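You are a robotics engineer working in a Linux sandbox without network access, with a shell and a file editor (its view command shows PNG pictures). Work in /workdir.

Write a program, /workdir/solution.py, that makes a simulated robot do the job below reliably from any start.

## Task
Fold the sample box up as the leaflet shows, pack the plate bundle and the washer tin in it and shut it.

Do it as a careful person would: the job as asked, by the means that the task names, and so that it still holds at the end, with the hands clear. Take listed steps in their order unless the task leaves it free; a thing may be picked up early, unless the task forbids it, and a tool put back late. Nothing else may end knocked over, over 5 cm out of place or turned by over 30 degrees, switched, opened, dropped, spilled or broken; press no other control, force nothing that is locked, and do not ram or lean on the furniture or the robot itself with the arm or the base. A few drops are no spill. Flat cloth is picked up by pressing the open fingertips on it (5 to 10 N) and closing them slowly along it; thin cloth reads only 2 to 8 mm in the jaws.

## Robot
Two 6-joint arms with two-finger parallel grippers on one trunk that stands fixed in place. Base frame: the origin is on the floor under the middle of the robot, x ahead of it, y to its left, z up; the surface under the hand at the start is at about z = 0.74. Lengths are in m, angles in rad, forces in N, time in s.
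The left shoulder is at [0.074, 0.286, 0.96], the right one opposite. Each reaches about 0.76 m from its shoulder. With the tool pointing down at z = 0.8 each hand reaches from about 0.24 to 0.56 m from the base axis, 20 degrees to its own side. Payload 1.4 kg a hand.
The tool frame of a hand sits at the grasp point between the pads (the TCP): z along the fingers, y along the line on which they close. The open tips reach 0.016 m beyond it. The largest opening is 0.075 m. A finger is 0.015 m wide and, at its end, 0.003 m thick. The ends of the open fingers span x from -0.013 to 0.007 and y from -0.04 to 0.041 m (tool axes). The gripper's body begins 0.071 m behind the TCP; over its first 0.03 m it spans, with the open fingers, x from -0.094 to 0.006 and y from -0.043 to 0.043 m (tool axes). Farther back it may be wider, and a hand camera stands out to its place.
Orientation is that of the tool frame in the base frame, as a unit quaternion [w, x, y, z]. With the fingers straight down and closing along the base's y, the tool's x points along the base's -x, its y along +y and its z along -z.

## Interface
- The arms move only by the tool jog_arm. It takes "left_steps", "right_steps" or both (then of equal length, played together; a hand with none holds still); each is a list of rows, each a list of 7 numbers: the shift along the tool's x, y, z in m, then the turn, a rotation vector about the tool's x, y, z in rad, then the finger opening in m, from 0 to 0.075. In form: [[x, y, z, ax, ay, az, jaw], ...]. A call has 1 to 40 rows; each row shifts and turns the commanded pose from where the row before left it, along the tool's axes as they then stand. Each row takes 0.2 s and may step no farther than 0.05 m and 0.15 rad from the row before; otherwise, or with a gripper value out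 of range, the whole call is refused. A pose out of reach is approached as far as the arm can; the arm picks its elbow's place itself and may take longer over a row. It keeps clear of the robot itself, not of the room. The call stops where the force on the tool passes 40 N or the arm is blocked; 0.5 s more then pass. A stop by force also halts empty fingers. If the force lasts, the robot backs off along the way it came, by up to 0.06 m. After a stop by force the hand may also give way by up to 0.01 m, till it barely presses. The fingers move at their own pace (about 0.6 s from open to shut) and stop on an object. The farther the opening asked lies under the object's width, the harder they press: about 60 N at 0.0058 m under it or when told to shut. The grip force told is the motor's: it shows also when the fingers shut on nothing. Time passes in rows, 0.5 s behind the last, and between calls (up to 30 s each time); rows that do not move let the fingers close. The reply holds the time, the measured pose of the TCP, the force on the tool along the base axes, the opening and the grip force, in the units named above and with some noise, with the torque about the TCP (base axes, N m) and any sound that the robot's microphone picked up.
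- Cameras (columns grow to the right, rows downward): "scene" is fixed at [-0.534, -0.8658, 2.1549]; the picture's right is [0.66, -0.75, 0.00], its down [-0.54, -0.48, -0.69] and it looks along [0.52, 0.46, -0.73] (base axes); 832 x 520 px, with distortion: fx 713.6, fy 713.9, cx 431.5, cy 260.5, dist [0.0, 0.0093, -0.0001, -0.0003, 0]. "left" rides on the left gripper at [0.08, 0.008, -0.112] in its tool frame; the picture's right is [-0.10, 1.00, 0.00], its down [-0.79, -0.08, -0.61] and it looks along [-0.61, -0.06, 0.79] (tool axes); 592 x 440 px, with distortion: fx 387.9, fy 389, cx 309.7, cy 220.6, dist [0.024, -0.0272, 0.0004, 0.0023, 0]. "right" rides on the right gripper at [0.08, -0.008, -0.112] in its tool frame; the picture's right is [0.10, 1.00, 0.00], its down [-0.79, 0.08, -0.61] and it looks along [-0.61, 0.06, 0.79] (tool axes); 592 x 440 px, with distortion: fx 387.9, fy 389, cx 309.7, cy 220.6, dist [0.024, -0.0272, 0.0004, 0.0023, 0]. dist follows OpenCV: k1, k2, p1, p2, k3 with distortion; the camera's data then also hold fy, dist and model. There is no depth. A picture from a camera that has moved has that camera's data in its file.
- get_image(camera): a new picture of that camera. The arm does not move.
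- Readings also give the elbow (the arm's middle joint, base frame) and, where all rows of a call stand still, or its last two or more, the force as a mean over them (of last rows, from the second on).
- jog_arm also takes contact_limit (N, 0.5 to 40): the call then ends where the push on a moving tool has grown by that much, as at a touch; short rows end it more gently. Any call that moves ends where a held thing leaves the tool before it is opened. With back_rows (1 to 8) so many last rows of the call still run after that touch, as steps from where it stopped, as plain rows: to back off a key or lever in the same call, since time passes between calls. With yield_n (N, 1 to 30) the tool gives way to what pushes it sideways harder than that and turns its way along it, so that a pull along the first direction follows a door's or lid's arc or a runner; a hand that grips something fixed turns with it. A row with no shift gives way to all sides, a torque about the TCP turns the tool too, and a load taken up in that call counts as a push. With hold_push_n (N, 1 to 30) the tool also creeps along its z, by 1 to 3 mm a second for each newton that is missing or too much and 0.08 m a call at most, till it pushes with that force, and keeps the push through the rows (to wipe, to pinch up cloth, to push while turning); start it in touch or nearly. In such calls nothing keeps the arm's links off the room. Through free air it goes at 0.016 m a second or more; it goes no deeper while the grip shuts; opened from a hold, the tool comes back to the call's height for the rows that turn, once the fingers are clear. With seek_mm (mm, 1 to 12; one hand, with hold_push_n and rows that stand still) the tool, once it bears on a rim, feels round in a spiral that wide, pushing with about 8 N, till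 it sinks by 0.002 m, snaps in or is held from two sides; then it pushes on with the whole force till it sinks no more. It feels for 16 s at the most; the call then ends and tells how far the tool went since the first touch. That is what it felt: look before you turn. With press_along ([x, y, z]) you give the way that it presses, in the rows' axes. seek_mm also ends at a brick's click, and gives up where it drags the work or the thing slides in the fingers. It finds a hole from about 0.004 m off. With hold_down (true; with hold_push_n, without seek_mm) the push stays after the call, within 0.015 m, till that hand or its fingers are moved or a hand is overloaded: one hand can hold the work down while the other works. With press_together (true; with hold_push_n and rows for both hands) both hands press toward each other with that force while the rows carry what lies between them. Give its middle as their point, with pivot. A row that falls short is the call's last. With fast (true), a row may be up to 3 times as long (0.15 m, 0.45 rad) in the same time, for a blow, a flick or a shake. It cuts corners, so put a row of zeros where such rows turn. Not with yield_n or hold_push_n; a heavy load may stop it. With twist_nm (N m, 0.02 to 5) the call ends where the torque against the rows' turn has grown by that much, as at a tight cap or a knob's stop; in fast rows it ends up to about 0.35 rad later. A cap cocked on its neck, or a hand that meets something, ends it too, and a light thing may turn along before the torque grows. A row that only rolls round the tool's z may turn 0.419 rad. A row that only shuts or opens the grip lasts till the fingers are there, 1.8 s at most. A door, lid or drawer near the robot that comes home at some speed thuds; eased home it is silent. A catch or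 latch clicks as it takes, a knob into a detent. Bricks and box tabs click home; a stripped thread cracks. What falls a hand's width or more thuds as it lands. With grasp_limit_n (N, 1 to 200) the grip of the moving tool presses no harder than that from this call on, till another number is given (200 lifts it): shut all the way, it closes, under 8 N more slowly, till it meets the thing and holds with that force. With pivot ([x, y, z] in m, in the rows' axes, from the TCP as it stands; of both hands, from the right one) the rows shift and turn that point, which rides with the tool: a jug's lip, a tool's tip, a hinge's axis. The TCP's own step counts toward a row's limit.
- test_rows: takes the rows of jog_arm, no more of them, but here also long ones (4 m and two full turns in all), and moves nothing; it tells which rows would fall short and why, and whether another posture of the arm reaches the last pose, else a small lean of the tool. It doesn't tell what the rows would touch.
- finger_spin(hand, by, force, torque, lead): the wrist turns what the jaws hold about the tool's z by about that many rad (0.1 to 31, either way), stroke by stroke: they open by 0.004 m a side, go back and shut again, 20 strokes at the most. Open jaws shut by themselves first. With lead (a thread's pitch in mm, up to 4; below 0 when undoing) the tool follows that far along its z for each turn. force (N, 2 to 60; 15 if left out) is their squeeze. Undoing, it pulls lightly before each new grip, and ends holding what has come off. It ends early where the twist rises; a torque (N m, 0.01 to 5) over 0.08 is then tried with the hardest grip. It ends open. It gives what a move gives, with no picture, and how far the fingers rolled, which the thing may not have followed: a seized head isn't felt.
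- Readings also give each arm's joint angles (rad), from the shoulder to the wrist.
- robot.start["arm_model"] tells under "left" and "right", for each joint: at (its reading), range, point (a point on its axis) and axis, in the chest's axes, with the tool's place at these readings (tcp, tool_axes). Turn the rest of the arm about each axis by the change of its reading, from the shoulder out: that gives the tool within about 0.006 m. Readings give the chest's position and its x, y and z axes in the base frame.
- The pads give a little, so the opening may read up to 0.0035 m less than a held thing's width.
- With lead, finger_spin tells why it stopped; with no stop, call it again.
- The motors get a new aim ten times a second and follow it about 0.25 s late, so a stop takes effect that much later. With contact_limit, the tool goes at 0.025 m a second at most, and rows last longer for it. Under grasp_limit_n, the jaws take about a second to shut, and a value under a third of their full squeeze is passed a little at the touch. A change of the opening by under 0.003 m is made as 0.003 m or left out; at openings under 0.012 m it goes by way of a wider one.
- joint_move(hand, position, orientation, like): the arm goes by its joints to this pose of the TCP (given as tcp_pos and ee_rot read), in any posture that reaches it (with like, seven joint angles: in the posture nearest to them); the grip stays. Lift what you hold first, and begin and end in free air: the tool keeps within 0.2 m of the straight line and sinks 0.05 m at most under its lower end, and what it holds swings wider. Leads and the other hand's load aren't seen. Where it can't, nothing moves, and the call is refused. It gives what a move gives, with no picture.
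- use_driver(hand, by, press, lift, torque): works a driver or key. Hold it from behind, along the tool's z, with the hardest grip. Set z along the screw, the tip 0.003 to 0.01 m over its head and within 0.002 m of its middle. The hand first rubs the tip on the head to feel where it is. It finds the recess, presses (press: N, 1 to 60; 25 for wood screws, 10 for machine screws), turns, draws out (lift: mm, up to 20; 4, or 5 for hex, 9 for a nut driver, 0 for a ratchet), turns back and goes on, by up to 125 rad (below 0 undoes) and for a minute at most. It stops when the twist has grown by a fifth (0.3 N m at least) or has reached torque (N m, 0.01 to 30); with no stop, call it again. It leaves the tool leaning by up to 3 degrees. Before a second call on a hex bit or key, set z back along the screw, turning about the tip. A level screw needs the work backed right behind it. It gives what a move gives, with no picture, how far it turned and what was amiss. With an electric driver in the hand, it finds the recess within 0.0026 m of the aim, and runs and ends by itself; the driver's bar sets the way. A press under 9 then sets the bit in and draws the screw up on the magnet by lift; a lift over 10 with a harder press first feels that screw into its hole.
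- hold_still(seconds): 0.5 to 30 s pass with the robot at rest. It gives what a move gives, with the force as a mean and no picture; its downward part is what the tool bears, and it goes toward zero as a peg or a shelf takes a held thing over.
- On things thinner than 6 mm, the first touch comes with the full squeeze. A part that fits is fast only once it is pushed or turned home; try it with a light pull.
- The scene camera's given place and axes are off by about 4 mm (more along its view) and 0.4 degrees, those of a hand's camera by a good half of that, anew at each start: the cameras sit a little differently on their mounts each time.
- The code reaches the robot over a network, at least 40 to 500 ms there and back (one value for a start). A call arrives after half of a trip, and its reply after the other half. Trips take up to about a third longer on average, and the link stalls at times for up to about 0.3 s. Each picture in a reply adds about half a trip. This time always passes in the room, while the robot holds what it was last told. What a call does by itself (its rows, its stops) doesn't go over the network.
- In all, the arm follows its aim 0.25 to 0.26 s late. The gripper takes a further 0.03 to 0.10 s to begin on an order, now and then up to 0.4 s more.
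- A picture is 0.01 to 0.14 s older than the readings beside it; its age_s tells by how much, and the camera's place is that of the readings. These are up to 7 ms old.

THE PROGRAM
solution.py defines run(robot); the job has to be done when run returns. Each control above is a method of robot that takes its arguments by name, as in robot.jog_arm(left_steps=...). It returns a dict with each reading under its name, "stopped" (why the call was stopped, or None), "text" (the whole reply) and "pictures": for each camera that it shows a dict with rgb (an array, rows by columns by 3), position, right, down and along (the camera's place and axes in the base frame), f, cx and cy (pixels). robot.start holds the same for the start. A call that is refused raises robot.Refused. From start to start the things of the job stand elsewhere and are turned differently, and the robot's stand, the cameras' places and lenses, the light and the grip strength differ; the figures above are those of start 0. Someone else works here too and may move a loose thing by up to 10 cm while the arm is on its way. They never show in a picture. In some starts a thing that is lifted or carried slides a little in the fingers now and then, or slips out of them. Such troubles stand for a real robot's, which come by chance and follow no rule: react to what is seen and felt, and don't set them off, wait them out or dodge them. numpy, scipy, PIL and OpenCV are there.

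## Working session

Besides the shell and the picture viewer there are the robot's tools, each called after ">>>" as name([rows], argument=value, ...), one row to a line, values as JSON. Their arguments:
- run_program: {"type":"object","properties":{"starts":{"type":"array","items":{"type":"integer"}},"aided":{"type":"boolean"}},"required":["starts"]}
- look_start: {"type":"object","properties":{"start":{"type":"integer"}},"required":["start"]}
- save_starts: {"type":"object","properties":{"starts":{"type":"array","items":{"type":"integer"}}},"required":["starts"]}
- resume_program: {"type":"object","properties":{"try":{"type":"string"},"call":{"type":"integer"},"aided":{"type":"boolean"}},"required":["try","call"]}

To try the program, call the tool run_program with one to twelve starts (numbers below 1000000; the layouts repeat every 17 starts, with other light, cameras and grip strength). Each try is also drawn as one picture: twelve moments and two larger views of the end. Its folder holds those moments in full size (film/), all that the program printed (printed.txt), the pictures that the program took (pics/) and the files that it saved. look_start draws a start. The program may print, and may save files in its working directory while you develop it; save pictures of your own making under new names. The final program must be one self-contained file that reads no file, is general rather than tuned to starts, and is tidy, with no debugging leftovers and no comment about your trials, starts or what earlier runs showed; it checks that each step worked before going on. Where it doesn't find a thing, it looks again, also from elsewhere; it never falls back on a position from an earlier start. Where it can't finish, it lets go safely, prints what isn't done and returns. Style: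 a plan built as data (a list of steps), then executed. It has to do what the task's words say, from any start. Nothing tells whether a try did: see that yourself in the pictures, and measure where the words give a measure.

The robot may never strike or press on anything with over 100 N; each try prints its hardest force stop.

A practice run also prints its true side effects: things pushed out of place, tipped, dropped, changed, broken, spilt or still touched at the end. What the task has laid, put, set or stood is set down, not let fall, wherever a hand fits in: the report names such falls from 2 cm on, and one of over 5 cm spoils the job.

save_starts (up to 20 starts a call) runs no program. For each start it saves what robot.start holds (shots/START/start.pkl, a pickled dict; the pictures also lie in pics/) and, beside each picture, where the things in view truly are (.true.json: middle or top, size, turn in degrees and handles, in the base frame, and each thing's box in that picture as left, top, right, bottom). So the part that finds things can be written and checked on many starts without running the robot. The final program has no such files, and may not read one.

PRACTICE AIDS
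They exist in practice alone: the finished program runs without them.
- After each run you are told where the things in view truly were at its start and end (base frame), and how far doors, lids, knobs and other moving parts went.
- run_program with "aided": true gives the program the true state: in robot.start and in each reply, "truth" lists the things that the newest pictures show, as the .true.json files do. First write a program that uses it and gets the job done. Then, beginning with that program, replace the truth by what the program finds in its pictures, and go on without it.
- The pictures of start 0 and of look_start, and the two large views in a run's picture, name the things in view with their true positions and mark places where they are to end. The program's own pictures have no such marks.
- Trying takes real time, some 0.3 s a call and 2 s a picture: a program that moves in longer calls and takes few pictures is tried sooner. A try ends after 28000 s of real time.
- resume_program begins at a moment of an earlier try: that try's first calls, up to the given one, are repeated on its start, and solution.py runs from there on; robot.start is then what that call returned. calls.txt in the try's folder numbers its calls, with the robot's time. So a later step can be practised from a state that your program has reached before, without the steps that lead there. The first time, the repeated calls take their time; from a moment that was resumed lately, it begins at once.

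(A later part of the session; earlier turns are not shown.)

```bash
cd /workdir; cat src/02_body.py; cat src/07_plan.py
```

```text
# ---------------------------------------------------------------- the robot's shape, as balls (x, y, z, radius)

def row_of_balls(a, b, r0, r1, n):
    return np.linspace(np.r_[a, r0], np.r_[b, r1], n)


UPPER_ARM = row_of_balls([0, 0, 0.09], [0, 0, 0.264], 0.042, 0.042, 5)
FOREARM = np.vstack([row_of_balls([0, 0, 0.01], [0.05, 0, 0.06], 0.045, 0.04, 3),
                     row_of_balls([0.09, 0, 0.06], [0.245, 0, 0.06], 0.033, 0.038, 6)])
WRIST = np.array([[0.025, 0, 0.04, 0.035], [0.074, 0, 0.055, 0.036], [0.074, 0, 0.075, 0.036]])
PALM = np.vstack([row_of_balls([-0.044, 0, -0.185], [-0.044, 0, -0.115], 0.034, 0.034, 4),
                  row_of_balls([0.005, 0, -0.124], [0.065, 0, -0.122], 0.009, 0.009, 5), [[0.088, 0, -0.122, 0.018]]]
                 + [row_of_balls([-0.082, y, -0.085], [-0.006, y, -0.085], 0.016, 0.016, 4) for y in (-0.03, 0, 0.03)])
FINGER = np.vstack([row_of_balls([0.003, 0.002, 0.013], [0.0, 0.008, -0.064], 0.003, 0.009, 9),
                    row_of_balls([-0.004, 0.002, 0.013], [-0.036, 0.005, -0.032], 0.003, 0.006, 7),
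                    row_of_balls([-0.048, 0.007, -0.046], [-0.086, 0.008, -0.062], 0.007, 0.009, 4), [[-0.025, 0.007, -0.055, 0.01]]])


def as_balls(points, radius=0.0):
    return np.concatenate([points, np.full(points.shape[:-1] + (1,), radius)], -1)


def placed(T, balls):
    P = apply(T, balls[:, :3])
    return np.concatenate([P, np.broadcast_to(balls[:, 3:], P.shape[:-1] + (1,))], -1)


def hand_balls(jaw):
    finger = FINGER + [0, jaw / 2, 0, 0]
    return np.vstack([finger, finger * [1, -1, 1, 1], PALM])


def arm_balls(hand, q, jaw):
    F = chain(hand, q)
    return np.concatenate([placed(F[6], hand_balls(jaw)), placed(F[3], WRIST), placed(F[2], FOREARM), placed(F[1], UPPER_ARM)], -2)


def ball_gap(A, B):
    """The least distance between two sets of balls."""
    a, b = A[..., :3], B[..., :3]
    d = (a * a).sum(-1)[..., None] + (b * b).sum(-1)[..., None, :] - 2 * a @ np.swapaxes(b, -1, -2)
    return (np.sqrt(np.maximum(d, 0)) - A[..., 3:] - B[..., None, :, 3]).min((-1, -2))


def block_gaps(balls, T, half):
    """The distance of each ball from a block with this pose and these half sizes."""
    d = np.abs((balls[..., :3] - T[:3, 3]) @ T[:3, :3]) - half
    return np.linalg.norm(np.maximum(d, 0), axis=-1) + np.minimum(d.max(-1), 0) - balls[..., 3]


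def trunk_gap(balls):
    shelf = block_gaps(balls, pose(p=[0, 0, 0.865]), [0.171, 0.45, 0.028]).min(-1)
    mast = (np.hypot(balls[..., 0] + 0.02, balls[..., 1]) - np.where(balls[..., 2] < 0.86, 0.13, 0.06) - balls[..., 3]).min(-1)
    return np.minimum(shelf, mast)


# ---------------------------------------------------------------- the table and what stands on it

class Room:
    """A map of the table: its near edge, the low things on it and the tall ones at the back, which lean away.
    The room beside the robot isn't seen; it counts as taken up to the shoulders' height."""

    CELL = 0.005
    XS, YS = np.arange(0.05, 0.95, CELL), np.arange(-0.8, 0.8, CELL)
    POINTS = grid(XS, YS, [TABLE])

    def __init__(self):
        self.edge, self.items = 0.33, {}
        self.tall = self.distances(self.POINTS[:, 0].reshape(len(self.XS), -1) > 0.45)
        self.low = np.ones_like(self.tall)

    def distances(self, taken):
        return distance_transform_edt(~taken) * self.CELL if taken.any() else np.ones(taken.shape)

    def from_blank(self, box):
        return self.distances((panel_at(apply(inv(box), self.POINTS)) >= 0).reshape(len(self.XS), -1))

    def draw(self, sights, box):
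        """Makes the map from pictures: a spot is free if one of them shows wood there."""
        def cells(values):
            return np.reshape(values, (len(self.XS), -1))

        def cleaned(mask, size):
            return cv2.morphologyEx(mask.astype(np.uint8), cv2.MORPH_OPEN, np.ones((size, size), np.uint8)) > 0

        plain, seen = (np.array([pick(layer(s), s.pixels(self.POINTS)) for s in sights]) for layer in (lambda s: s.layers['plain'], lambda s: s.free))
        wood = cleaned(cells(plain.min(0) < -0.5), 3)
        rows = wood[:, wood.sum(0) > 20]
        self.edge = np.percentile(self.XS[rows.argmax(0)], 15)
        free = wood | (self.from_blank(box) < 0.015) | (self.XS < self.edge + 0.02)[:, None]
        for name in self.items:
            free |= cells(block_gaps(as_balls(self.POINTS), *self.item_block(name)) < 0.02)
        taken = cleaned(~free, 5)
        white = cells(np.maximum(plain, 0).sum(0) > 0.6 * seen.sum(0))
        self.tall = self.distances(np.maximum.accumulate(cleaned(taken & white, 7), 0))
        self.low = self.distances(taken)

    def item_block(self, name):
        return on_table(self.items[name]) @ pose(p=0.008 * Z), np.array([ITEMS[name].length / 2, ITEMS[name].across / 2, 0.008])

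    def lookup(self, field, x, y):
        return pick(field, np.stack([y - self.YS[0], x - self.XS[0]], -1) / self.CELL)

    def gap(self, balls):
        """The least distance of some balls from what stands on the table for good, and from the room beside the robot."""
        x, y, height, radius = np.moveaxis(balls - [0, 0, TABLE, 0], -1, 0)
        tall = np.maximum(0.9 * self.lookup(self.tall, x - 0.45 * height, y), height - 0.28)
        low = np.maximum(self.lookup(self.low, x, y), height - 0.045)
        beside = np.max([x - self.edge, 0.49 - np.abs(y), height - 0.225], 0)
        return (np.min([tall, low, beside], 0) - radius).min(-1)

    def item_gap(self, balls, but=()):
        gaps = [block_gaps(balls, *self.item_block(name)).min(-1) for name in self.items if name not in but]
        return np.min(gaps, 0) if gaps else np.ones(balls.shape[:-2])


# ---------------------------------------------------------------- choosing how to hold the hands, and how to get there

Key = namedtuple('Key', 'point jaw force finger tilt shape step then', defaults=(NONE, NONE, NONE, None, 0.02, 0))
Key.__doc__ = """A moment of a stroke, in the box's frame: where the finger on the side `finger` ends (or the middle between
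both), the force exerted, a turn added to the hand's stance, the box's shape by then, the length of a row on the way there,
and how many seconds to stay (or FEEL: to take the height felt there as the table's)."""
FEEL = -1
Stroke = namedtuple('Stroke', 'keys stances costs touches leave', defaults=((), ()))
Stroke.__doc__ = """Keys, the stances to choose from with their costs, what the fingers may touch, and the keys to let go with."""

GAZE = unit([-0.45, 0, 0.9])
PARK = {h: Aim(tips_at(frame(0.2 * X - Z, -X - 0.6 * SIDE[h] * Y), np.array([0.34, 0.48 * SIDE[h], 1.0])), 0.075) for h in SIDE}
IMPOSSIBLE = 100


def key_across(stance, key):
    return key.jaw / 2 * np.sign(stance[..., 1] @ key.finger)


def key_pose(box, stance, key):
    R = rot(key.tilt) @ stance
    lowest_corner = np.maximum(0.008 * R[..., 2:, 0], -0.002 * R[..., 2:, 0])
    return box @ tips_at(R, key.point + lowest_corner * Z, key_across(stance, key)) * [1, np.linalg.det(box), 1, 1]


def strain(gap, wanted):
    return 3 * np.maximum(0, 1 - gap / wanted) ** 2 + IMPOSSIBLE * (gap < 0)


def crossing(shapes, other_shapes):
    """The cost of two arms passing through these shapes in step."""
    gap = min(ball_gap(shapes, other_shapes).min(), ball_gap(shapes[1:] + shapes[:-1], other_shapes[1:] + other_shapes[:-1]).min() / 2) - 0.004
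    return strain(gap, 0.026) + 2 * strain(gap, 0.009)


class Planner:
    """Knows what stands in the arms' way. With a whim it also chooses what is not quite the best, to try something new."""

    def __init__(self, rig, room):
        self.rig, self.belief, self.room = rig, rig.belief, room
        self.whim, self.dice = 0.0, np.random.default_rng(0)

    def room_gap(self, balls):
        return np.minimum(self.room.gap(balls), trunk_gap(balls) - 0.008)

    def work_gap(self, balls, box, shape=None, touches=()):
        """The gap to table, box and items; the finger ends may touch, and whole fingers the things named."""
        index, count = np.arange(balls.shape[-2]), len(FINGER)
        ends = (index < 2 * count) & (FINGER[index % count, 2] > -0.004) & bool(touches)
        gap = np.minimum((balls[..., ~ends, 2] - balls[..., ~ends, 3] - TABLE).min(-1), self.room.item_gap(balls, touches))
        lowest = (balls[..., 2] - balls[..., 3]).reshape(-1, len(index)).min(0)
        for name, (T, half) in zip(PANELS, panel_blocks(box, shape or self.belief.shape)):
            used = ~(index < 2 * count if name in touches else ends) & (lowest < T[2, 3] + np.abs(T[2, :3]) @ half + 0.03)
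            if used.any():
                gap = np.minimum(gap, block_gaps(balls[..., used, :], T, half).min(-1))
        return gap

    def free_gap(self, balls):
        gaps = [self.work_gap(balls, self.belief.box(), {**self.belief.shape, 'held': name}) for name in self.belief.rests]
        return np.min([self.room_gap(balls)] + gaps, 0)

    def resting(self, hand):
        return self.belief.body(hand, self.rig.q[hand], self.rig.aim[hand].jaw)

    def commanded(self, hand):
        return arm_balls(hand, ik(hand, self.rig.sent[hand])[0], self.rig.jaw[hand])

    def swing_gap(self, stroke, box):
        """How near the parts of the box that rise in a stroke come to the trunk and the room."""
        outlines = np.array([box_outline(key.shape or self.belief.shape)[EDGE_CUT][::2] for key in stroke.keys])
        points = np.linspace(outlines[:-1], outlines[1:], 4).reshape(-1, 3)
        balls = as_balls(apply(box, np.vstack([Z, points[points[:, 2] > 0.05]])), 0.004)
        return min(trunk_gap(balls), self.room.gap(balls))

    def rate(self, hand, stroke, box, keep=40):
        """The best stances for a stroke, their costs, and the arm's shape at each key, as it is and as it is commanded."""
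        poses = np.stack([key_pose(box, stroke.stances, key) for key in stroke.keys], 1)
        q, margin = self.belief.joints(hand, poses)
        extra, share = lead(hand, q, np.array([box[:3, :3] @ key.force for key in stroke.keys]), END)
        asked = q + extra
        spare = np.minimum(asked - LIMITS[:, 0], LIMITS[:, 1] - asked).min(-1)
        cost = stroke.costs + 8 * (1 - share.min(1)) ** 2 + strain(np.minimum(margin, spare + 0.1).min(1) - 0.04, 0.2)
        cost += IMPOSSIBLE * any(key.force[2] < -8 and apply(box, key.point)[0] < self.room.edge + 0.008 for key in stroke.keys)
        cost += self.whim * self.dice.random(len(cost))
        fit = np.argsort(cost)[:5 * keep]
        room, work, shapes = 1.0, 1.0, []
        for i, key in enumerate(stroke.keys):
            balls, ahead = arm_balls(hand, ik(hand, poses[fit, i])[0], key.jaw), arm_balls(hand, asked[fit, i], key.jaw)
            room = np.minimum(room, np.minimum(self.room_gap(balls), trunk_gap(ahead) - 0.006))
            work = np.minimum(work, self.work_gap(balls, box, key.shape, stroke.touches))
            shapes.append(np.concatenate([balls, ahead], 1).astype(np.float32))
        cost = cost[fit] + strain(room, 0.025) + strain(work, 0.008)
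        best = np.argsort(cost)[:keep]
        return stroke.stances[fit[best]], cost[best], np.stack(shapes, 1)[best]

    def choose(self, strokes, box, worst=IMPOSSIBLE):
        """The cost and the stances of {hand: stroke}. A second hand stays at its last key if it is one that lets go later;
        else both go in step."""
        (hand, stroke), *rest = strokes.items()
        stances, costs, shapes = self.rate(hand, stroke, box)
        costs += strain(self.swing_gap(stroke, box), 0.01)
        if not rest or costs.min() >= worst:
            return costs.min(), {hand: stances[costs.argmin()]}
        others, other_costs, other_shapes = self.rate(*rest[0], box, 80)
        if rest[0][1].leave:
            count = len(stroke.keys)
            shapes, other_shapes = shapes[:, [0, -1, *range(count)]], other_shapes[:, [0, 0] + [-1] * count]
        bounds = costs[:, None] + other_costs + strain(ball_gap(shapes[:, None, ::4, ::7], other_shapes[:, ::4, ::7]).min(-1) - 0.004, 0.026)
        best = worst, None
        for i, j in zip(*np.unravel_index(np.argsort(bounds, None)[:200], bounds.shape)):
            if bounds[i, j] < best[0]:
                cost = costs[i] + other_costs[j] + crossing(shapes[i], other_shapes[j])
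                best = min(best, (cost, {hand: stances[i], OTHER[hand]: others[j]}), key=lambda b: b[0])
        return best

    def best_of(self, options, box):
        """The cost, the strokes and the stances of the best of [{hand: stroke}]."""
        best = IMPOSSIBLE, None, None
        for strokes in options:
            cost, stances = self.choose(strokes, box, best[0])
            if cost < best[0]:
                best = cost, strokes, stances
            if best[0] < 0.4:
                break
        return best

    def aim(self, stance, key):
        box = self.belief.box()
        force = box[:3, :3] @ key.force
        if key.point[2] < 0.004 and apply(box, key.point)[0] < self.room.edge + 0.004:
            force = force * [1, 1, 0]
        return Aim(key_pose(box, stance, key), key.jaw, force, END + self.belief.sense * key_across(stance, key) * Y, key.step)

    def viewpoints(self, hand, target, views, jaw, other):
        """The poses from which a hand's camera looks at a point, for views as in CALIBRATIONS, their postures and costs."""
        azimuths, distances, leans, cants = views.T[..., None]
        R = frame(-Z + 0 * leans, rot(azimuths * SIDE[hand] * Z) @ X) @ rot(leans * Y) @ rot(cants * SIDE[hand] * X)
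        T = pose(R, target - distances * (R @ GAZE) - R @ self.belief.lens(hand)[:3, 3])
        q, margin = self.belief.joints(hand, T)
        balls = arm_balls(hand, ik(hand, T)[0], jaw)
        cost = strain(margin - 0.05, 0.2) + strain(self.free_gap(balls) - 0.015, 0.03)
        if other:
            cost += strain(ball_gap(balls, arm_balls(OTHER[hand], ik(OTHER[hand], other.pose)[0], other.jaw)) - 0.02, 0.06)
        return T, q, cost

    def viewpoint(self, hand, target, view, other):
        """A free aim close to that of a view."""
        changes = grid(np.arange(-4, 5) * 0.25, [0, 0.04, 0.08, 0.13], [-0.15, 0, 0.15, 0.3], [0])
        T, _, cost = self.viewpoints(hand, target, changes + view, 0.075, other)
        cost += changes ** 2 @ [1, 40, 6, 0]
        return Aim(T[cost.argmin()], 0.075) if cost.min() < IMPOSSIBLE else PARK[hand]

    def slack(self, hand, paths, jaw, other):
        """By how much each path is clearer than it has to be; toward its ends it need be no clearer than they are."""
        balls = self.belief.body(hand, paths, max(jaw, self.rig.aim[hand].jaw))
        apart = ball_gap(balls, other)
        gaps = np.min([self.free_gap(balls), apart, 3 * apart - 0.024], 0)
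        share, wanted = np.linspace(0, 1, gaps.shape[-1]), 0.045 if self.rig.carrying == hand else 0.025
        ends = np.minimum(wanted, gaps[..., [0, -1]] - 0.2 * np.abs(gaps[..., [0, -1]])) - wanted
        return (gaps - wanted + 0.002 - ends[..., :1] * ramp(share, 0.25, 0) - ends[..., 1:] * ramp(share, 0.75, 1)).min(-1)

    def route(self, hand, goal, jaw):
        """Postures that lead clear of everything to the goal, straight or by way of one between; None if there are none."""
        start, share = self.rig.q[hand], np.linspace(0, 1, 25)[:, None]
        other = np.vstack([self.resting(OTHER[hand]), self.commanded(OTHER[hand])])
        if ball_gap(self.belief.body(hand, goal, jaw), other) < 0.003:
            return None
        if self.slack(hand, start + share * (goal - start), jaw, other) > 0:
            return [start, goal]
        best = -0.012, None
        for spread in (0.15, 0.25, 0.35, 0.5, 0.7):
            vias = (start + goal) / 2 + spread * (self.dice.normal(size=(30, 6)) * [0.7, 0.7, 0.7, 1, 0.7, 0.7] + [0, -1, 0, 0, 0, 0])
            vias = np.clip(vias, LIMITS[:, 0] + 0.15, LIMITS[:, 1] - 0.15)
            vias = vias[ik(hand, fk(hand, vias))[1] > 0.1, None]
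            slack = self.slack(hand, start + ramp(share, 0, 0.5) * (vias - start) + ramp(share, 0.5, 1) * (goal - vias), jaw, other)
            best = max(best, (slack.max(), [start, vias[slack.argmax(), 0], goal]), key=lambda b: b[0])
            if best[0] > 0:
                break
        return best[1]

    def travel(self, aims):
        """Brings the hands to {hand: aim}: together if the straight ways are free, else one after the other."""
        rig, legs = self.rig, list(aims.items())
        if len(aims) == 2:
            paths = joint_paths({h: [rig.q[h], self.belief.joints(h, aim.pose)[0]] for h, aim in legs})
            if all(self.slack(h, paths[h], aim.jaw, self.belief.body(OTHER[h], paths[OTHER[h]], 0.075)) > 0 for h, aim in legs):
                return rig.swing(paths, aims)
        aside = OTHER[legs[0][0]]
        for order in (legs, legs[::-1], [(aside, PARK[aside])] + legs):
            for hand, aim in order:
                if rig.aim[hand] is not aim:
                    postures = self.route(hand, self.belief.joints(hand, aim.pose)[0], aim.jaw)
                    if postures is None:
                        break
                    rig.swing(joint_paths({hand: postures}), {hand: aim})
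            else:
                return
        raise Failure('a hand finds no free way')
```

```bash
cd /workdir; cat src/09_strokes.py
```

```text
# ---------------------------------------------------------------- strokes
# A crease holds about 0.2 N m and springs back to six tenths of how far it was bent, so each is overfolded and held.
# No finger gets under a flat panel, so each is first cracked: held down while the rest of the blank is tipped up.

LEANS = np.arange(-0.7, 0.75, 0.1)
SLOW = 0.0035
HEEL = np.array([-0.094, 0, -0.071])
WALL = 0.0096


def on_panel(shape, name, along, out, depth=0.0):
    """A point of a panel, given from its crease's middle: along +x or +y, outward, and toward the inner face."""
    panel = PANELS[name]
    return apply(panel_poses(shape)[name], panel.hinge + along * np.abs(crease_axis(name)) + out * panel.out + depth * Z)


def panel_ways(shape, name):
    """The way toward a panel's far edge, and the way it moves when folded on."""
    R = panel_poses(shape)[name][:3, :3]
    return R @ PANELS[name].out, R @ Z


def stances(closing, leans=LEANS, swivels=(0,), cants=(0,)):
    """Tool orientations that close along a level way: leaning in the fingers' plane, swivelled about the
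    upright and canted sideways, each either way round, with how far they are from upright."""
    way, lean, swivel, cant = grid((1, -1), leans, swivels, cants).T[..., None]
    found = rot(swivel * Z) @ frame(-Z + 0 * way, np.cross(Z, closing) * way) @ rot(lean * Y) @ rot(cant * X)
    return found, (0.5 * lean ** 2 + 2 * cant ** 2 + 8 * swivel ** 2 * (np.ptp(swivels) < 1))[:, 0]


def edge_stances(out):
    found, costs = stances(out, swivels=(-0.1, 0, 0.1))
    return found, costs + 30 * np.maximum(0, found[:, 2, 0] - 0.35)


def any_stances():
    return stances(X, swivels=np.arange(0, 3.1, 0.26))


def above(key, height):
    return key._replace(point=key.point + height * Z, force=NONE, step=0.02, then=0)


def landing(key, height=0.07):
    """Keys that set the fingers down gently at a key."""
    return [above(key, height), above(key, 0.01), key._replace(force=NONE, step=SLOW, then=0), key]


def holding(point, panel, shape, force=22, jaw=0.05):
    """Presses a panel on the table with the open fingers, while the box takes this shape."""
    keys = landing(Key(np.r_[point[:2], CARD], jaw, -force * Z))
    return Stroke(keys[:-1] + [keys[-1]._replace(shape=shape)], *any_stances(), (panel,), [keys[2], keys[0]])


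def pinching(shape, wall, along, force):
    """Pinches a wall, sets it upright and presses the box down by it."""
    upright, thick, wide = {**shape, wall: 90}, *((WALL, 0.04) if wall == 'front wall' else (CARD, 0.06))
    key = Key(on_panel(upright, wall, along, width(wall) - 0.022, (thick - CARD) / 2), wide)
    shut = key._replace(jaw=thick - 0.002, shape=upright)
    keys = [above(key, 0.065), key, key._replace(jaw=0.03), key._replace(jaw=0.018), shut, shut, shut._replace(force=-force * Z)]
    return Stroke(keys, *stances(PANELS[wall].out), FRONT if wall == 'front wall' else (wall,), [shut, key._replace(jaw=0.04), above(key._replace(jaw=0.04), 0.065)])


def prying(shape, name, edge, along, end):
    """Cracks a crease of the flat blank: tips the blank up by a finger pressed against the opposite edge."""
    axis, out, length = crease_axis(edge), PANELS[edge].out, width(edge)

    def bent(angle):
        return {**shape, name: angle, edge: 0, 'held': name}

    def key(angle, reach, force, step, then=0):
        point = on_panel(bent(angle), edge, along, reach, -CARD / 2)
        return Key(point, 0.045, force, out, (0.6 * np.radians(angle) - 0.15) * axis, bent(angle), step, then)

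    def lifting(share, lift, step, then=0):
        outward, onward = panel_ways(bent(share * end), edge)
        return key(share * end, length, -6 * outward + lift * onward, step, then)

    keys = landing(key(0, length + 0.009, -3 * Z, 0.02, FEEL)) + [key(0, length, -2 * Z - 6 * out, 0.005, 0.5)]
    keys += [lifting(0.08, 0.5, 0.003), lifting(0.35, 2, 0.007), lifting(0.7, 2, 0.007), lifting(1, 2, 0.007, 7),
             lifting(0.7, 0.6, 0.012), lifting(0.4, 0, 0.012), key(0.35 * end, length + 0.015, NONE, 0.012)]
    return (Stroke(keys + [above(keys[-1], 0.05)], *edge_stances(out), (edge, 'base')),
            holding(on_panel(bent(0), name, along, 0.021), name, bent(end), jaw=0.03))


def hoisting(shape, name, handle, along, spot, end):
    """Cracks a crease: tips the box up by a side that stands."""
    def bent(angle):
        return {**shape, name: angle, 'held': name}

    def grip(angle, depth=0.024):
        return on_panel(bent(angle), handle, along, width(handle) - depth)

    def key(share, jaw, pull=0.0, depth=0.024, step=0.008, then=0):
        angle = share * end
        way = (grip(angle + 1) - grip(angle)) / np.radians(1)
        turn = panel_poses(bent(angle))[handle][:3, :3] @ rot(-np.pi / 2 * crease_axis(handle))
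        return Key(grip(angle, depth), jaw, pull * (0.25 * way / (way @ way) + 0.4 * Z), NONE, rotvec(turn), bent(angle), step, then)

    keys = [key(0, 0.04, depth=-0.04, step=0.02), key(0, 0.04, step=0.02), key(0, 0.001), key(0, 0.001),
            key(0.35, 0.001, 1), key(0.7, 0.001, 1), key(1, 0.001, 0.7, then=7), key(0.65, 0.001, 0.3), key(0.3, 0.001),
            key(0.3, 0.04), key(0.3, 0.04), key(0.3, 0.04, depth=-0.04, step=0.02)]
    found, costs = stances(PANELS[handle].out)
    return (Stroke(keys, found, costs + max(38 - end, 0) / 2 + max(42 - end, 0) / 8, (handle,)),
            holding(on_panel(bent(0), name, *spot), name, bent(end), 20, 0.03))


def sweep_keys(bent, name, along, angles, lever, lean, jaws, finger):
    """A finger catches a cracked panel's edge and leads it through these angles. The edge of a narrow wing would jam
    if it had to slide along the finger early on."""
    axis, out, keys = crease_axis(name), PANELS[name].out, []
    caught = np.clip(lever * np.sin(np.radians(angles[0])) - 0.002, 0.006, 0.018)
    depths, first_torque = (([1.1, 1.7], [caught, 0.02]), 0.19) if 'wing' in name else (([0.4, 1], [0.008, 0.0135]), 0.125)
    for angle in angles:
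        outward, onward = panel_ways(bent(angle), name)
        rise = np.arctan2(outward[2], outward @ out) % (2 * np.pi)
        tilt = np.interp(rise, [1.6, 2.2], [lean, 0])
        way = -outward if rise + tilt > np.pi / 2 else rot(-tilt * axis) @ -Z
        point = on_panel(bent(angle), name, along, width(name), -CARD / 2) + np.interp(rise, *depths) * way
        push = np.interp(rise, [0.55, 1.1], [max(0.2 / lever, 3.6), 0])
        torque = np.interp(angle, [0, 160], [first_torque, 0.267]) * np.interp(angle / angles[0], [1, 1.7], [0.3, 1])
        key = Key(np.maximum(point, [-1, -1, 0]), np.interp(angle, *jaws), torque / lever * onward - push * outward, finger * out, -tilt * axis, bent(angle), 0.007)
        if not keys and angle < 40:
            keys = landing(key._replace(point=point * [1, 1, 0] + 0.012 * out, force=-2 * Z, step=0.02, then=FEEL))
            key = key._replace(point=point * [1, 1, 0] + 0.001 * Z, force=-push * out, step=0.005)
        elif not keys:
            beside = key._replace(point=point + 0.012 * out)
            keys = [above(beside, 0.06), above(beside, 0)]
        keys.append(key)
    return keys


def sweeping(shape, name, along, end, press):
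    """Folds a cracked panel over, presses on it and lets it come back. A wing is first bent a little further, to get a
    better hold under it."""
    def sweep(start, end, count):
        return sweep_keys(lambda angle: {**shape, name: angle}, name, along, np.r_[start, np.linspace(start + 10, end, count)],
                          width(name), 0.2, ([70, 125], [0.045, 0.02]), 1)

    keys = sweep(max(shape[name], 5), end, 11)
    if 'wing' in name and shape[name] < 16:
        first, again = sweep(max(shape[name], 5), 54, 4), sweep(20, end, 11)
        keys = first + [first[-3]._replace(force=NONE), again[1]._replace(step=0.007), again[2]] + again[4:]
    last = keys[-1]._replace(then=8)
    back = [key._replace(force=NONE) for key in keys[-1:-4:-1]]
    keys += [last._replace(force=-press * (Z + 0.25 * PANELS[name].out)) if press else last] + back + [above(back[-1], 0.06)]
    return Stroke(keys, *edge_stances(PANELS[name].out), (name, PANELS[name].parent))


def tucking(shape, ear, span, end=150):
    """Turns an ear of a standing side inward with the narrow edge of the shut fingers, low down; over this span of
    its angles the hand turns with it."""
    side = PANELS[ear].parent
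    upward, along = np.sign(crease_axis(ear) @ PANELS[side].out), -0.017 * PANELS[side].out[0]

    def key(angle, force=0.0, depth=-0.0055, then=0):
        bent = {**shape, ear: angle}
        point = np.minimum(on_panel(bent, ear, along, 0.043, depth), [1, 1, 0.016])
        turn = np.radians(np.clip(angle, *span) - 90) * upward * Z
        return Key(point, 0.0, force * panel_ways(bent, ear)[1] * [1, 1, 0], NONE, turn, bent, 0.01, then)

    start = min(shape[ear], 90)
    first, last = key(start, depth=-0.028), key(0.58 * end, depth=-0.014)
    keys = [above(first, 0.06), first] + [key(angle, 3 if angle < 45 else 1.2) for angle in np.linspace(start + 10, end, 9)[:-1]]
    keys += [key(end, 1.2, then=2), last, above(last, 0.06)]
    found, costs = stances(X, np.arange(-2, 3) * 0.15, np.arange(-2, 3) * 0.2, (-0.15, 0, 0.15, 0.3, -0.3))
    fingers = (rot(first.tilt) @ found)[:, :, 2]
    leading = [fingers @ PANELS[side].out * -1, fingers @ PANELS[ear].out * -1]
    costs = costs + sum(3 * np.maximum(0, 0.003 * span[0] - lead) for lead in leading) + 1 - np.ptp(span) / 102
    ahead = found[:, :, 0] @ PANELS[ear].out < 0
    return Stroke(keys, found[ahead], costs[ahead], (ear, side))


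ROLL_PAUSE = -7


def rolling(shape, way):
    """Lifts the front wall by the inner wall's edge and rolls that over and down, till both lie between the fingers.
    A wall that has been rolled before and has sprung back is caught between the fingers from above."""
    def bent(angle):
        bend = max(angle - 90, 0) / 2
        return {**shape, 'front wall': angle - 2 * bend, 'wall top': bend, 'inner wall': bend}

    def key(point, jaw, force, state):
        return Key(np.r_[0.042 * way, point], jaw, np.array(force, float), Y, NONE, state, 0.007)

    def over(state, force, away=0.0):
        return key(on_panel(state, 'inner wall', 0, 0.037, -CARD / 2 - away)[1:], 0.055, force, state)

    def astride(angle, push, away=0.0):
        state = {**shape, 'front wall': angle}
        return key(on_panel(state, 'front wall', 0, 0.044, -CARD / 2)[1:] + [0.045 - away, 0], 0.045, push * (Y - Z), state)

    start = sum(shape[name] for name in FRONT)
    if start < 70:
        keys = sweep_keys(bent, 'inner wall', 0.042 * way, np.r_[max(start, 6), np.linspace(start + 10, 90, 6)], 0.117, 0.45, ([25, 80], [0, 0.055]), -1)
    elif start < 120:
        keys = [above(over(shape, NONE, 0.015), 0.06), over(shape, NONE, 0.015), over(shape, (0, 1.5, -1))]
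    else:
        first = astride(shape['front wall'], 1, 0.012)
        keys = [above(first, 0.08), first] + [astride(angle, 3.5) for angle in np.linspace(shape['front wall'], 90, 4)]
    keys += [over(bent(angle), force) for angle, force in ((120, (0, 3, -1.7)), (140, (0, 2.4, -3)), (160, (0, 1.5, -4.2))) if start < min(angle - 20, 120)]
    keys += [key(point, jaw, force, bent(angle)) for angle, point, jaw, force in (
        (180, (-0.039, min(0.058, keys[-1].point[2])), 0.055, (0, 0, -5.5)), (200, (-0.041, 0.042), 0.05, (0, -1, -6)),
        (230, (-0.044, 0.025), 0.044, (0, -2, -6)), (240, (-0.052, 0.018), 0.036, (0, -1, -3)), (245, (-0.061, 0.014), 0.03, NONE))]
    free = key((-0.063, 0.02), 0.03, NONE, bent(270))
    found, costs = stances(Y, (-0.35, 0.35), (-0.08, 0, 0.08))
    used = (found[:, 2, 0] > 0) & (found[:, 0, 0] * way > 0)
    return Stroke(keys + [free, above(free, 0.07)], found[used], costs[used], FRONT + ('near front ear', 'far front ear'))


def latching(shape):
    """Presses the inner wall's two tabs home."""
    keys = []
    for x in (0.035, -0.035):
        key = Key(np.array([x, -0.0775, 0.059]), 0.0, -25 * Z, shape=shape)
        keys += [above(key, 0.035), key._replace(force=-3 * Z, step=0.005), key._replace(then=0.5), key._replace(force=NONE), above(key, 0.035)]
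    return Stroke(keys, *stances(Y), FRONT)


def tipped(shape, angle, draw=0.0):
    """The shape with the tray tipped over its back edge, and drawn toward its front."""
    return {**shape, 'held': 'base', 'back wall': max(shape['back wall'], angle), 'moved': pose(p=-draw * Y) @ bending('back wall', -angle)}


def tilting(shape, along, start, top, draw):
    """Turns the tray over its back edge by a side, up to an angle and down onto its base. Once the lid lies on the
    table, that folds the back wall. To spare the wrist, the box is drawn toward its front for that."""
    def key(angle, drawn=0.0, jaw=0.001, depth=0.027, step=0.006):
        bent = tipped(shape, angle, drawn)
        return Key(on_panel(bent, 'near side', along, width('near side') - depth), jaw, NONE, NONE, np.radians(top / 2 - angle) * X, bent, step)

    def pressing(angle, onward):
        return key(angle, draw)._replace(force=np.interp(angle, [0, 45, 90], [1, 2, 5]) * (onward * Y - Z))

    keys = [key(start, 0, 0.04, -0.04, 0.02), key(start, 0, 0.04, step=0.02), key(start), key(start), key(start, draw)]
    if top > start:
        keys += [pressing(angle, 0.3) for angle in np.linspace(start, top, 6)[1:-1]] + [pressing(top, 0.3)._replace(then=6)]
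    keys += [pressing(angle, 0) for angle in np.linspace(top, 0, 5)[1:]] + [key(0), key(0, 0, 0.04), key(0, 0, 0.04), key(0, 0, 0.04, -0.04, 0.02)]
    return Stroke(keys, *stances(X, LEANS / 1.4), ('near side',))


def rocking(shape, spot, laid):
    """Presses the raised lid onto the table, which rocks the box over its back edge; it then takes the shape laid."""
    hold = holding(np.array(spot), 'lid', laid, jaw=0.035)
    arc = [Key(apply(panel_poses(bent)['lid'], np.r_[spot, CARD + 0.006]), 0.035, shape=bent, step=0.005)
           for bent in (tipped(shape, share * shape['back wall']) for share in (0, 0.35, 0.7))]
    arc.insert(0, above(arc[0], 0.05)._replace(shape=shape))
    return hold._replace(keys=arc + [key._replace(shape=laid) for key in hold.keys[2:]], leave=hold.leave[:1] + arc[::-1])


def lid_at(shape, angle):
    """The shape with the lid turned this far from the table: the back wall goes first."""
    lid = max(shape['lid'], angle - 90)
    return {**shape, 'back wall': angle - lid, 'lid': lid}


def lid_key(shape, angle, push=None):
    """The shut fingers lead the lid near its front edge."""
    bent = lid_at(shape, angle)
    outward, onward = panel_ways(bent, 'lid')
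    tilt = np.interp(angle, [90, 130], [0.3, 0])
    way = -outward if np.radians(angle) + tilt > np.pi / 2 else rot(-tilt * X) @ -Z
    point = on_panel(bent, 'lid', 0.025, width('lid') + CARD / 2, -CARD / 2) + np.interp(angle, [120, 150], [0.022, 0.035]) * way
    push = np.interp(angle, [80, 100, 150], [0.8, 1.6, 1.2]) if push is None else push
    return Key(point + 0.003 * Y * (angle < 150), 0.0, push * onward - np.interp(angle, [30, 70], [1.5, 0]) * outward, NONE, -tilt * X, bent, 0.012)


def shutting(shape):
    """One hand leads the lid down while the other pushes the flap in behind the front wall."""
    def flap_key(angle, flap, push, away=0.0):
        bent = {**lid_at(shape, angle), 'flap': flap}
        return Key(on_panel(bent, 'flap', -0.02, 0.031, -0.0035 - away), 0.0, push * panel_ways(bent, 'flap')[1], NONE, NONE, bent, 0.008)

    loose = max(shape['flap'], 58)
    steps = [(135, loose, 0, 0.045), (150, loose, 0, 0.025), (150, loose, 0, 0.003), (152, 85, 2), (154, 106, 4), (159, 106, 4), (164, 106, 4), (167, 106, 4)]
    start = min(shape['back wall'] + shape['lid'], 122)
    lid = [lid_key(shape, angle) for angle in np.linspace(start, 124, 2 + int((124 - start) / 11))]
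    behind = lid[0]._replace(point=lid[0].point + 0.02 * Y)
    lid, flap = [above(behind, 0.08), above(behind, 0)] + lid, [flap_key(*step) for step in steps]
    flap = [flap[0]._replace(shape=key.shape, step=0.02) for key in lid] + flap
    lid += [lid_key(shape, step[0]) for step in steps] + [lid_key(shape, *step) for step in ((169, 2), (175, 2.5), (180, 3), (180, 5), (180, 0))]
    lid.append(above(lid[-1], 0.06))
    away = [flap[-1]._replace(point=flap[-1].point + shift, force=NONE) for shift in ([0, -0.02, 0.012], [0, -0.04, 0.03])]
    flap += [away[min(i, 1)]._replace(shape={**key.shape, 'flap': 90}) for i, key in enumerate(lid[len(flap):])]
    slopes, swings, rolls = grid((0.7, 0.8, 0.9), np.arange(-2, 3) * 0.25, np.arange(12) * np.pi / 6).T[..., None]
    pokes = frame(np.sin(slopes) * (rot(swings * Z) @ Y) - np.cos(slopes) * Z, Z) @ rot(rolls * Z)
    return (Stroke([key._replace(shape=other.shape) for key, other in zip(lid, flap)], *stances(Y, swivels=(-0.2, 0, 0.2)), ('lid', 'flap')),
            Stroke(flap, pokes, ((slopes - 0.8) ** 2 + 0.5 * swings ** 2)[:, 0], ('base',)))


def dragging(shape, move, spot, force=9):
    """Slides the box by the fingers' friction on a flat panel; move is its new pose in its own frame."""
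    start, turn = np.r_[spot, CARD], rotvec(move[:3, :3])
    way = unit(apply(move, start) - start)
    end = Key(apply(move, start) + 0.003 * way, 0.05, -force * Z, NONE, turn, {**shape, 'moved': move}, 0.008)
    keys, pull = landing(Key(start, 0.05, -force * Z)), force * (0.55 * way - Z)
    return Stroke(keys + [keys[-1]._replace(force=pull), end._replace(force=pull), end, above(end, 0.004), above(end, 0.07)], *any_stances(), ('base', 'lid'))


def towing(shape, move):
    """Slides the tray by its front wall."""
    grip = pinching(shape, 'front wall', 0, 0)
    moved = [key._replace(point=apply(move, key.point), tilt=rotvec(move[:3, :3]), shape={**shape, 'moved': move}, step=0.008) for key in grip.leave]
    return grip._replace(keys=grip.keys + moved, leave=())


def carrying(name, start, goal, turn, height):
    """Picks an item up at one place (x, y, yaw) and sets it down, turned by so much, at another."""
    item = ITEMS[name]
    pick = Key(np.r_[start[:2], 0.003], 0.075, NONE, NONE, -turn * Z, None, 0.006)
    put = Key(np.r_[goal[:2], height + 0.0035], 0.0, item.weight * Z, NONE, NONE, None, 0.004)
    loose = put._replace(jaw=item.across + 0.012, force=NONE)
    keys = [above(pick, 0.08), above(pick, 0.02), pick, above(pick, 0.08)._replace(jaw=0.0, force=put.force, step=0.012),
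            above(put, 0.11)._replace(force=put.force), above(put, 0.012)._replace(force=put.force, step=0.012), put, loose, above(loose, 0.1)]
    return Stroke(keys, *stances(rot(goal[2] * Z) @ Y), (name,))
```

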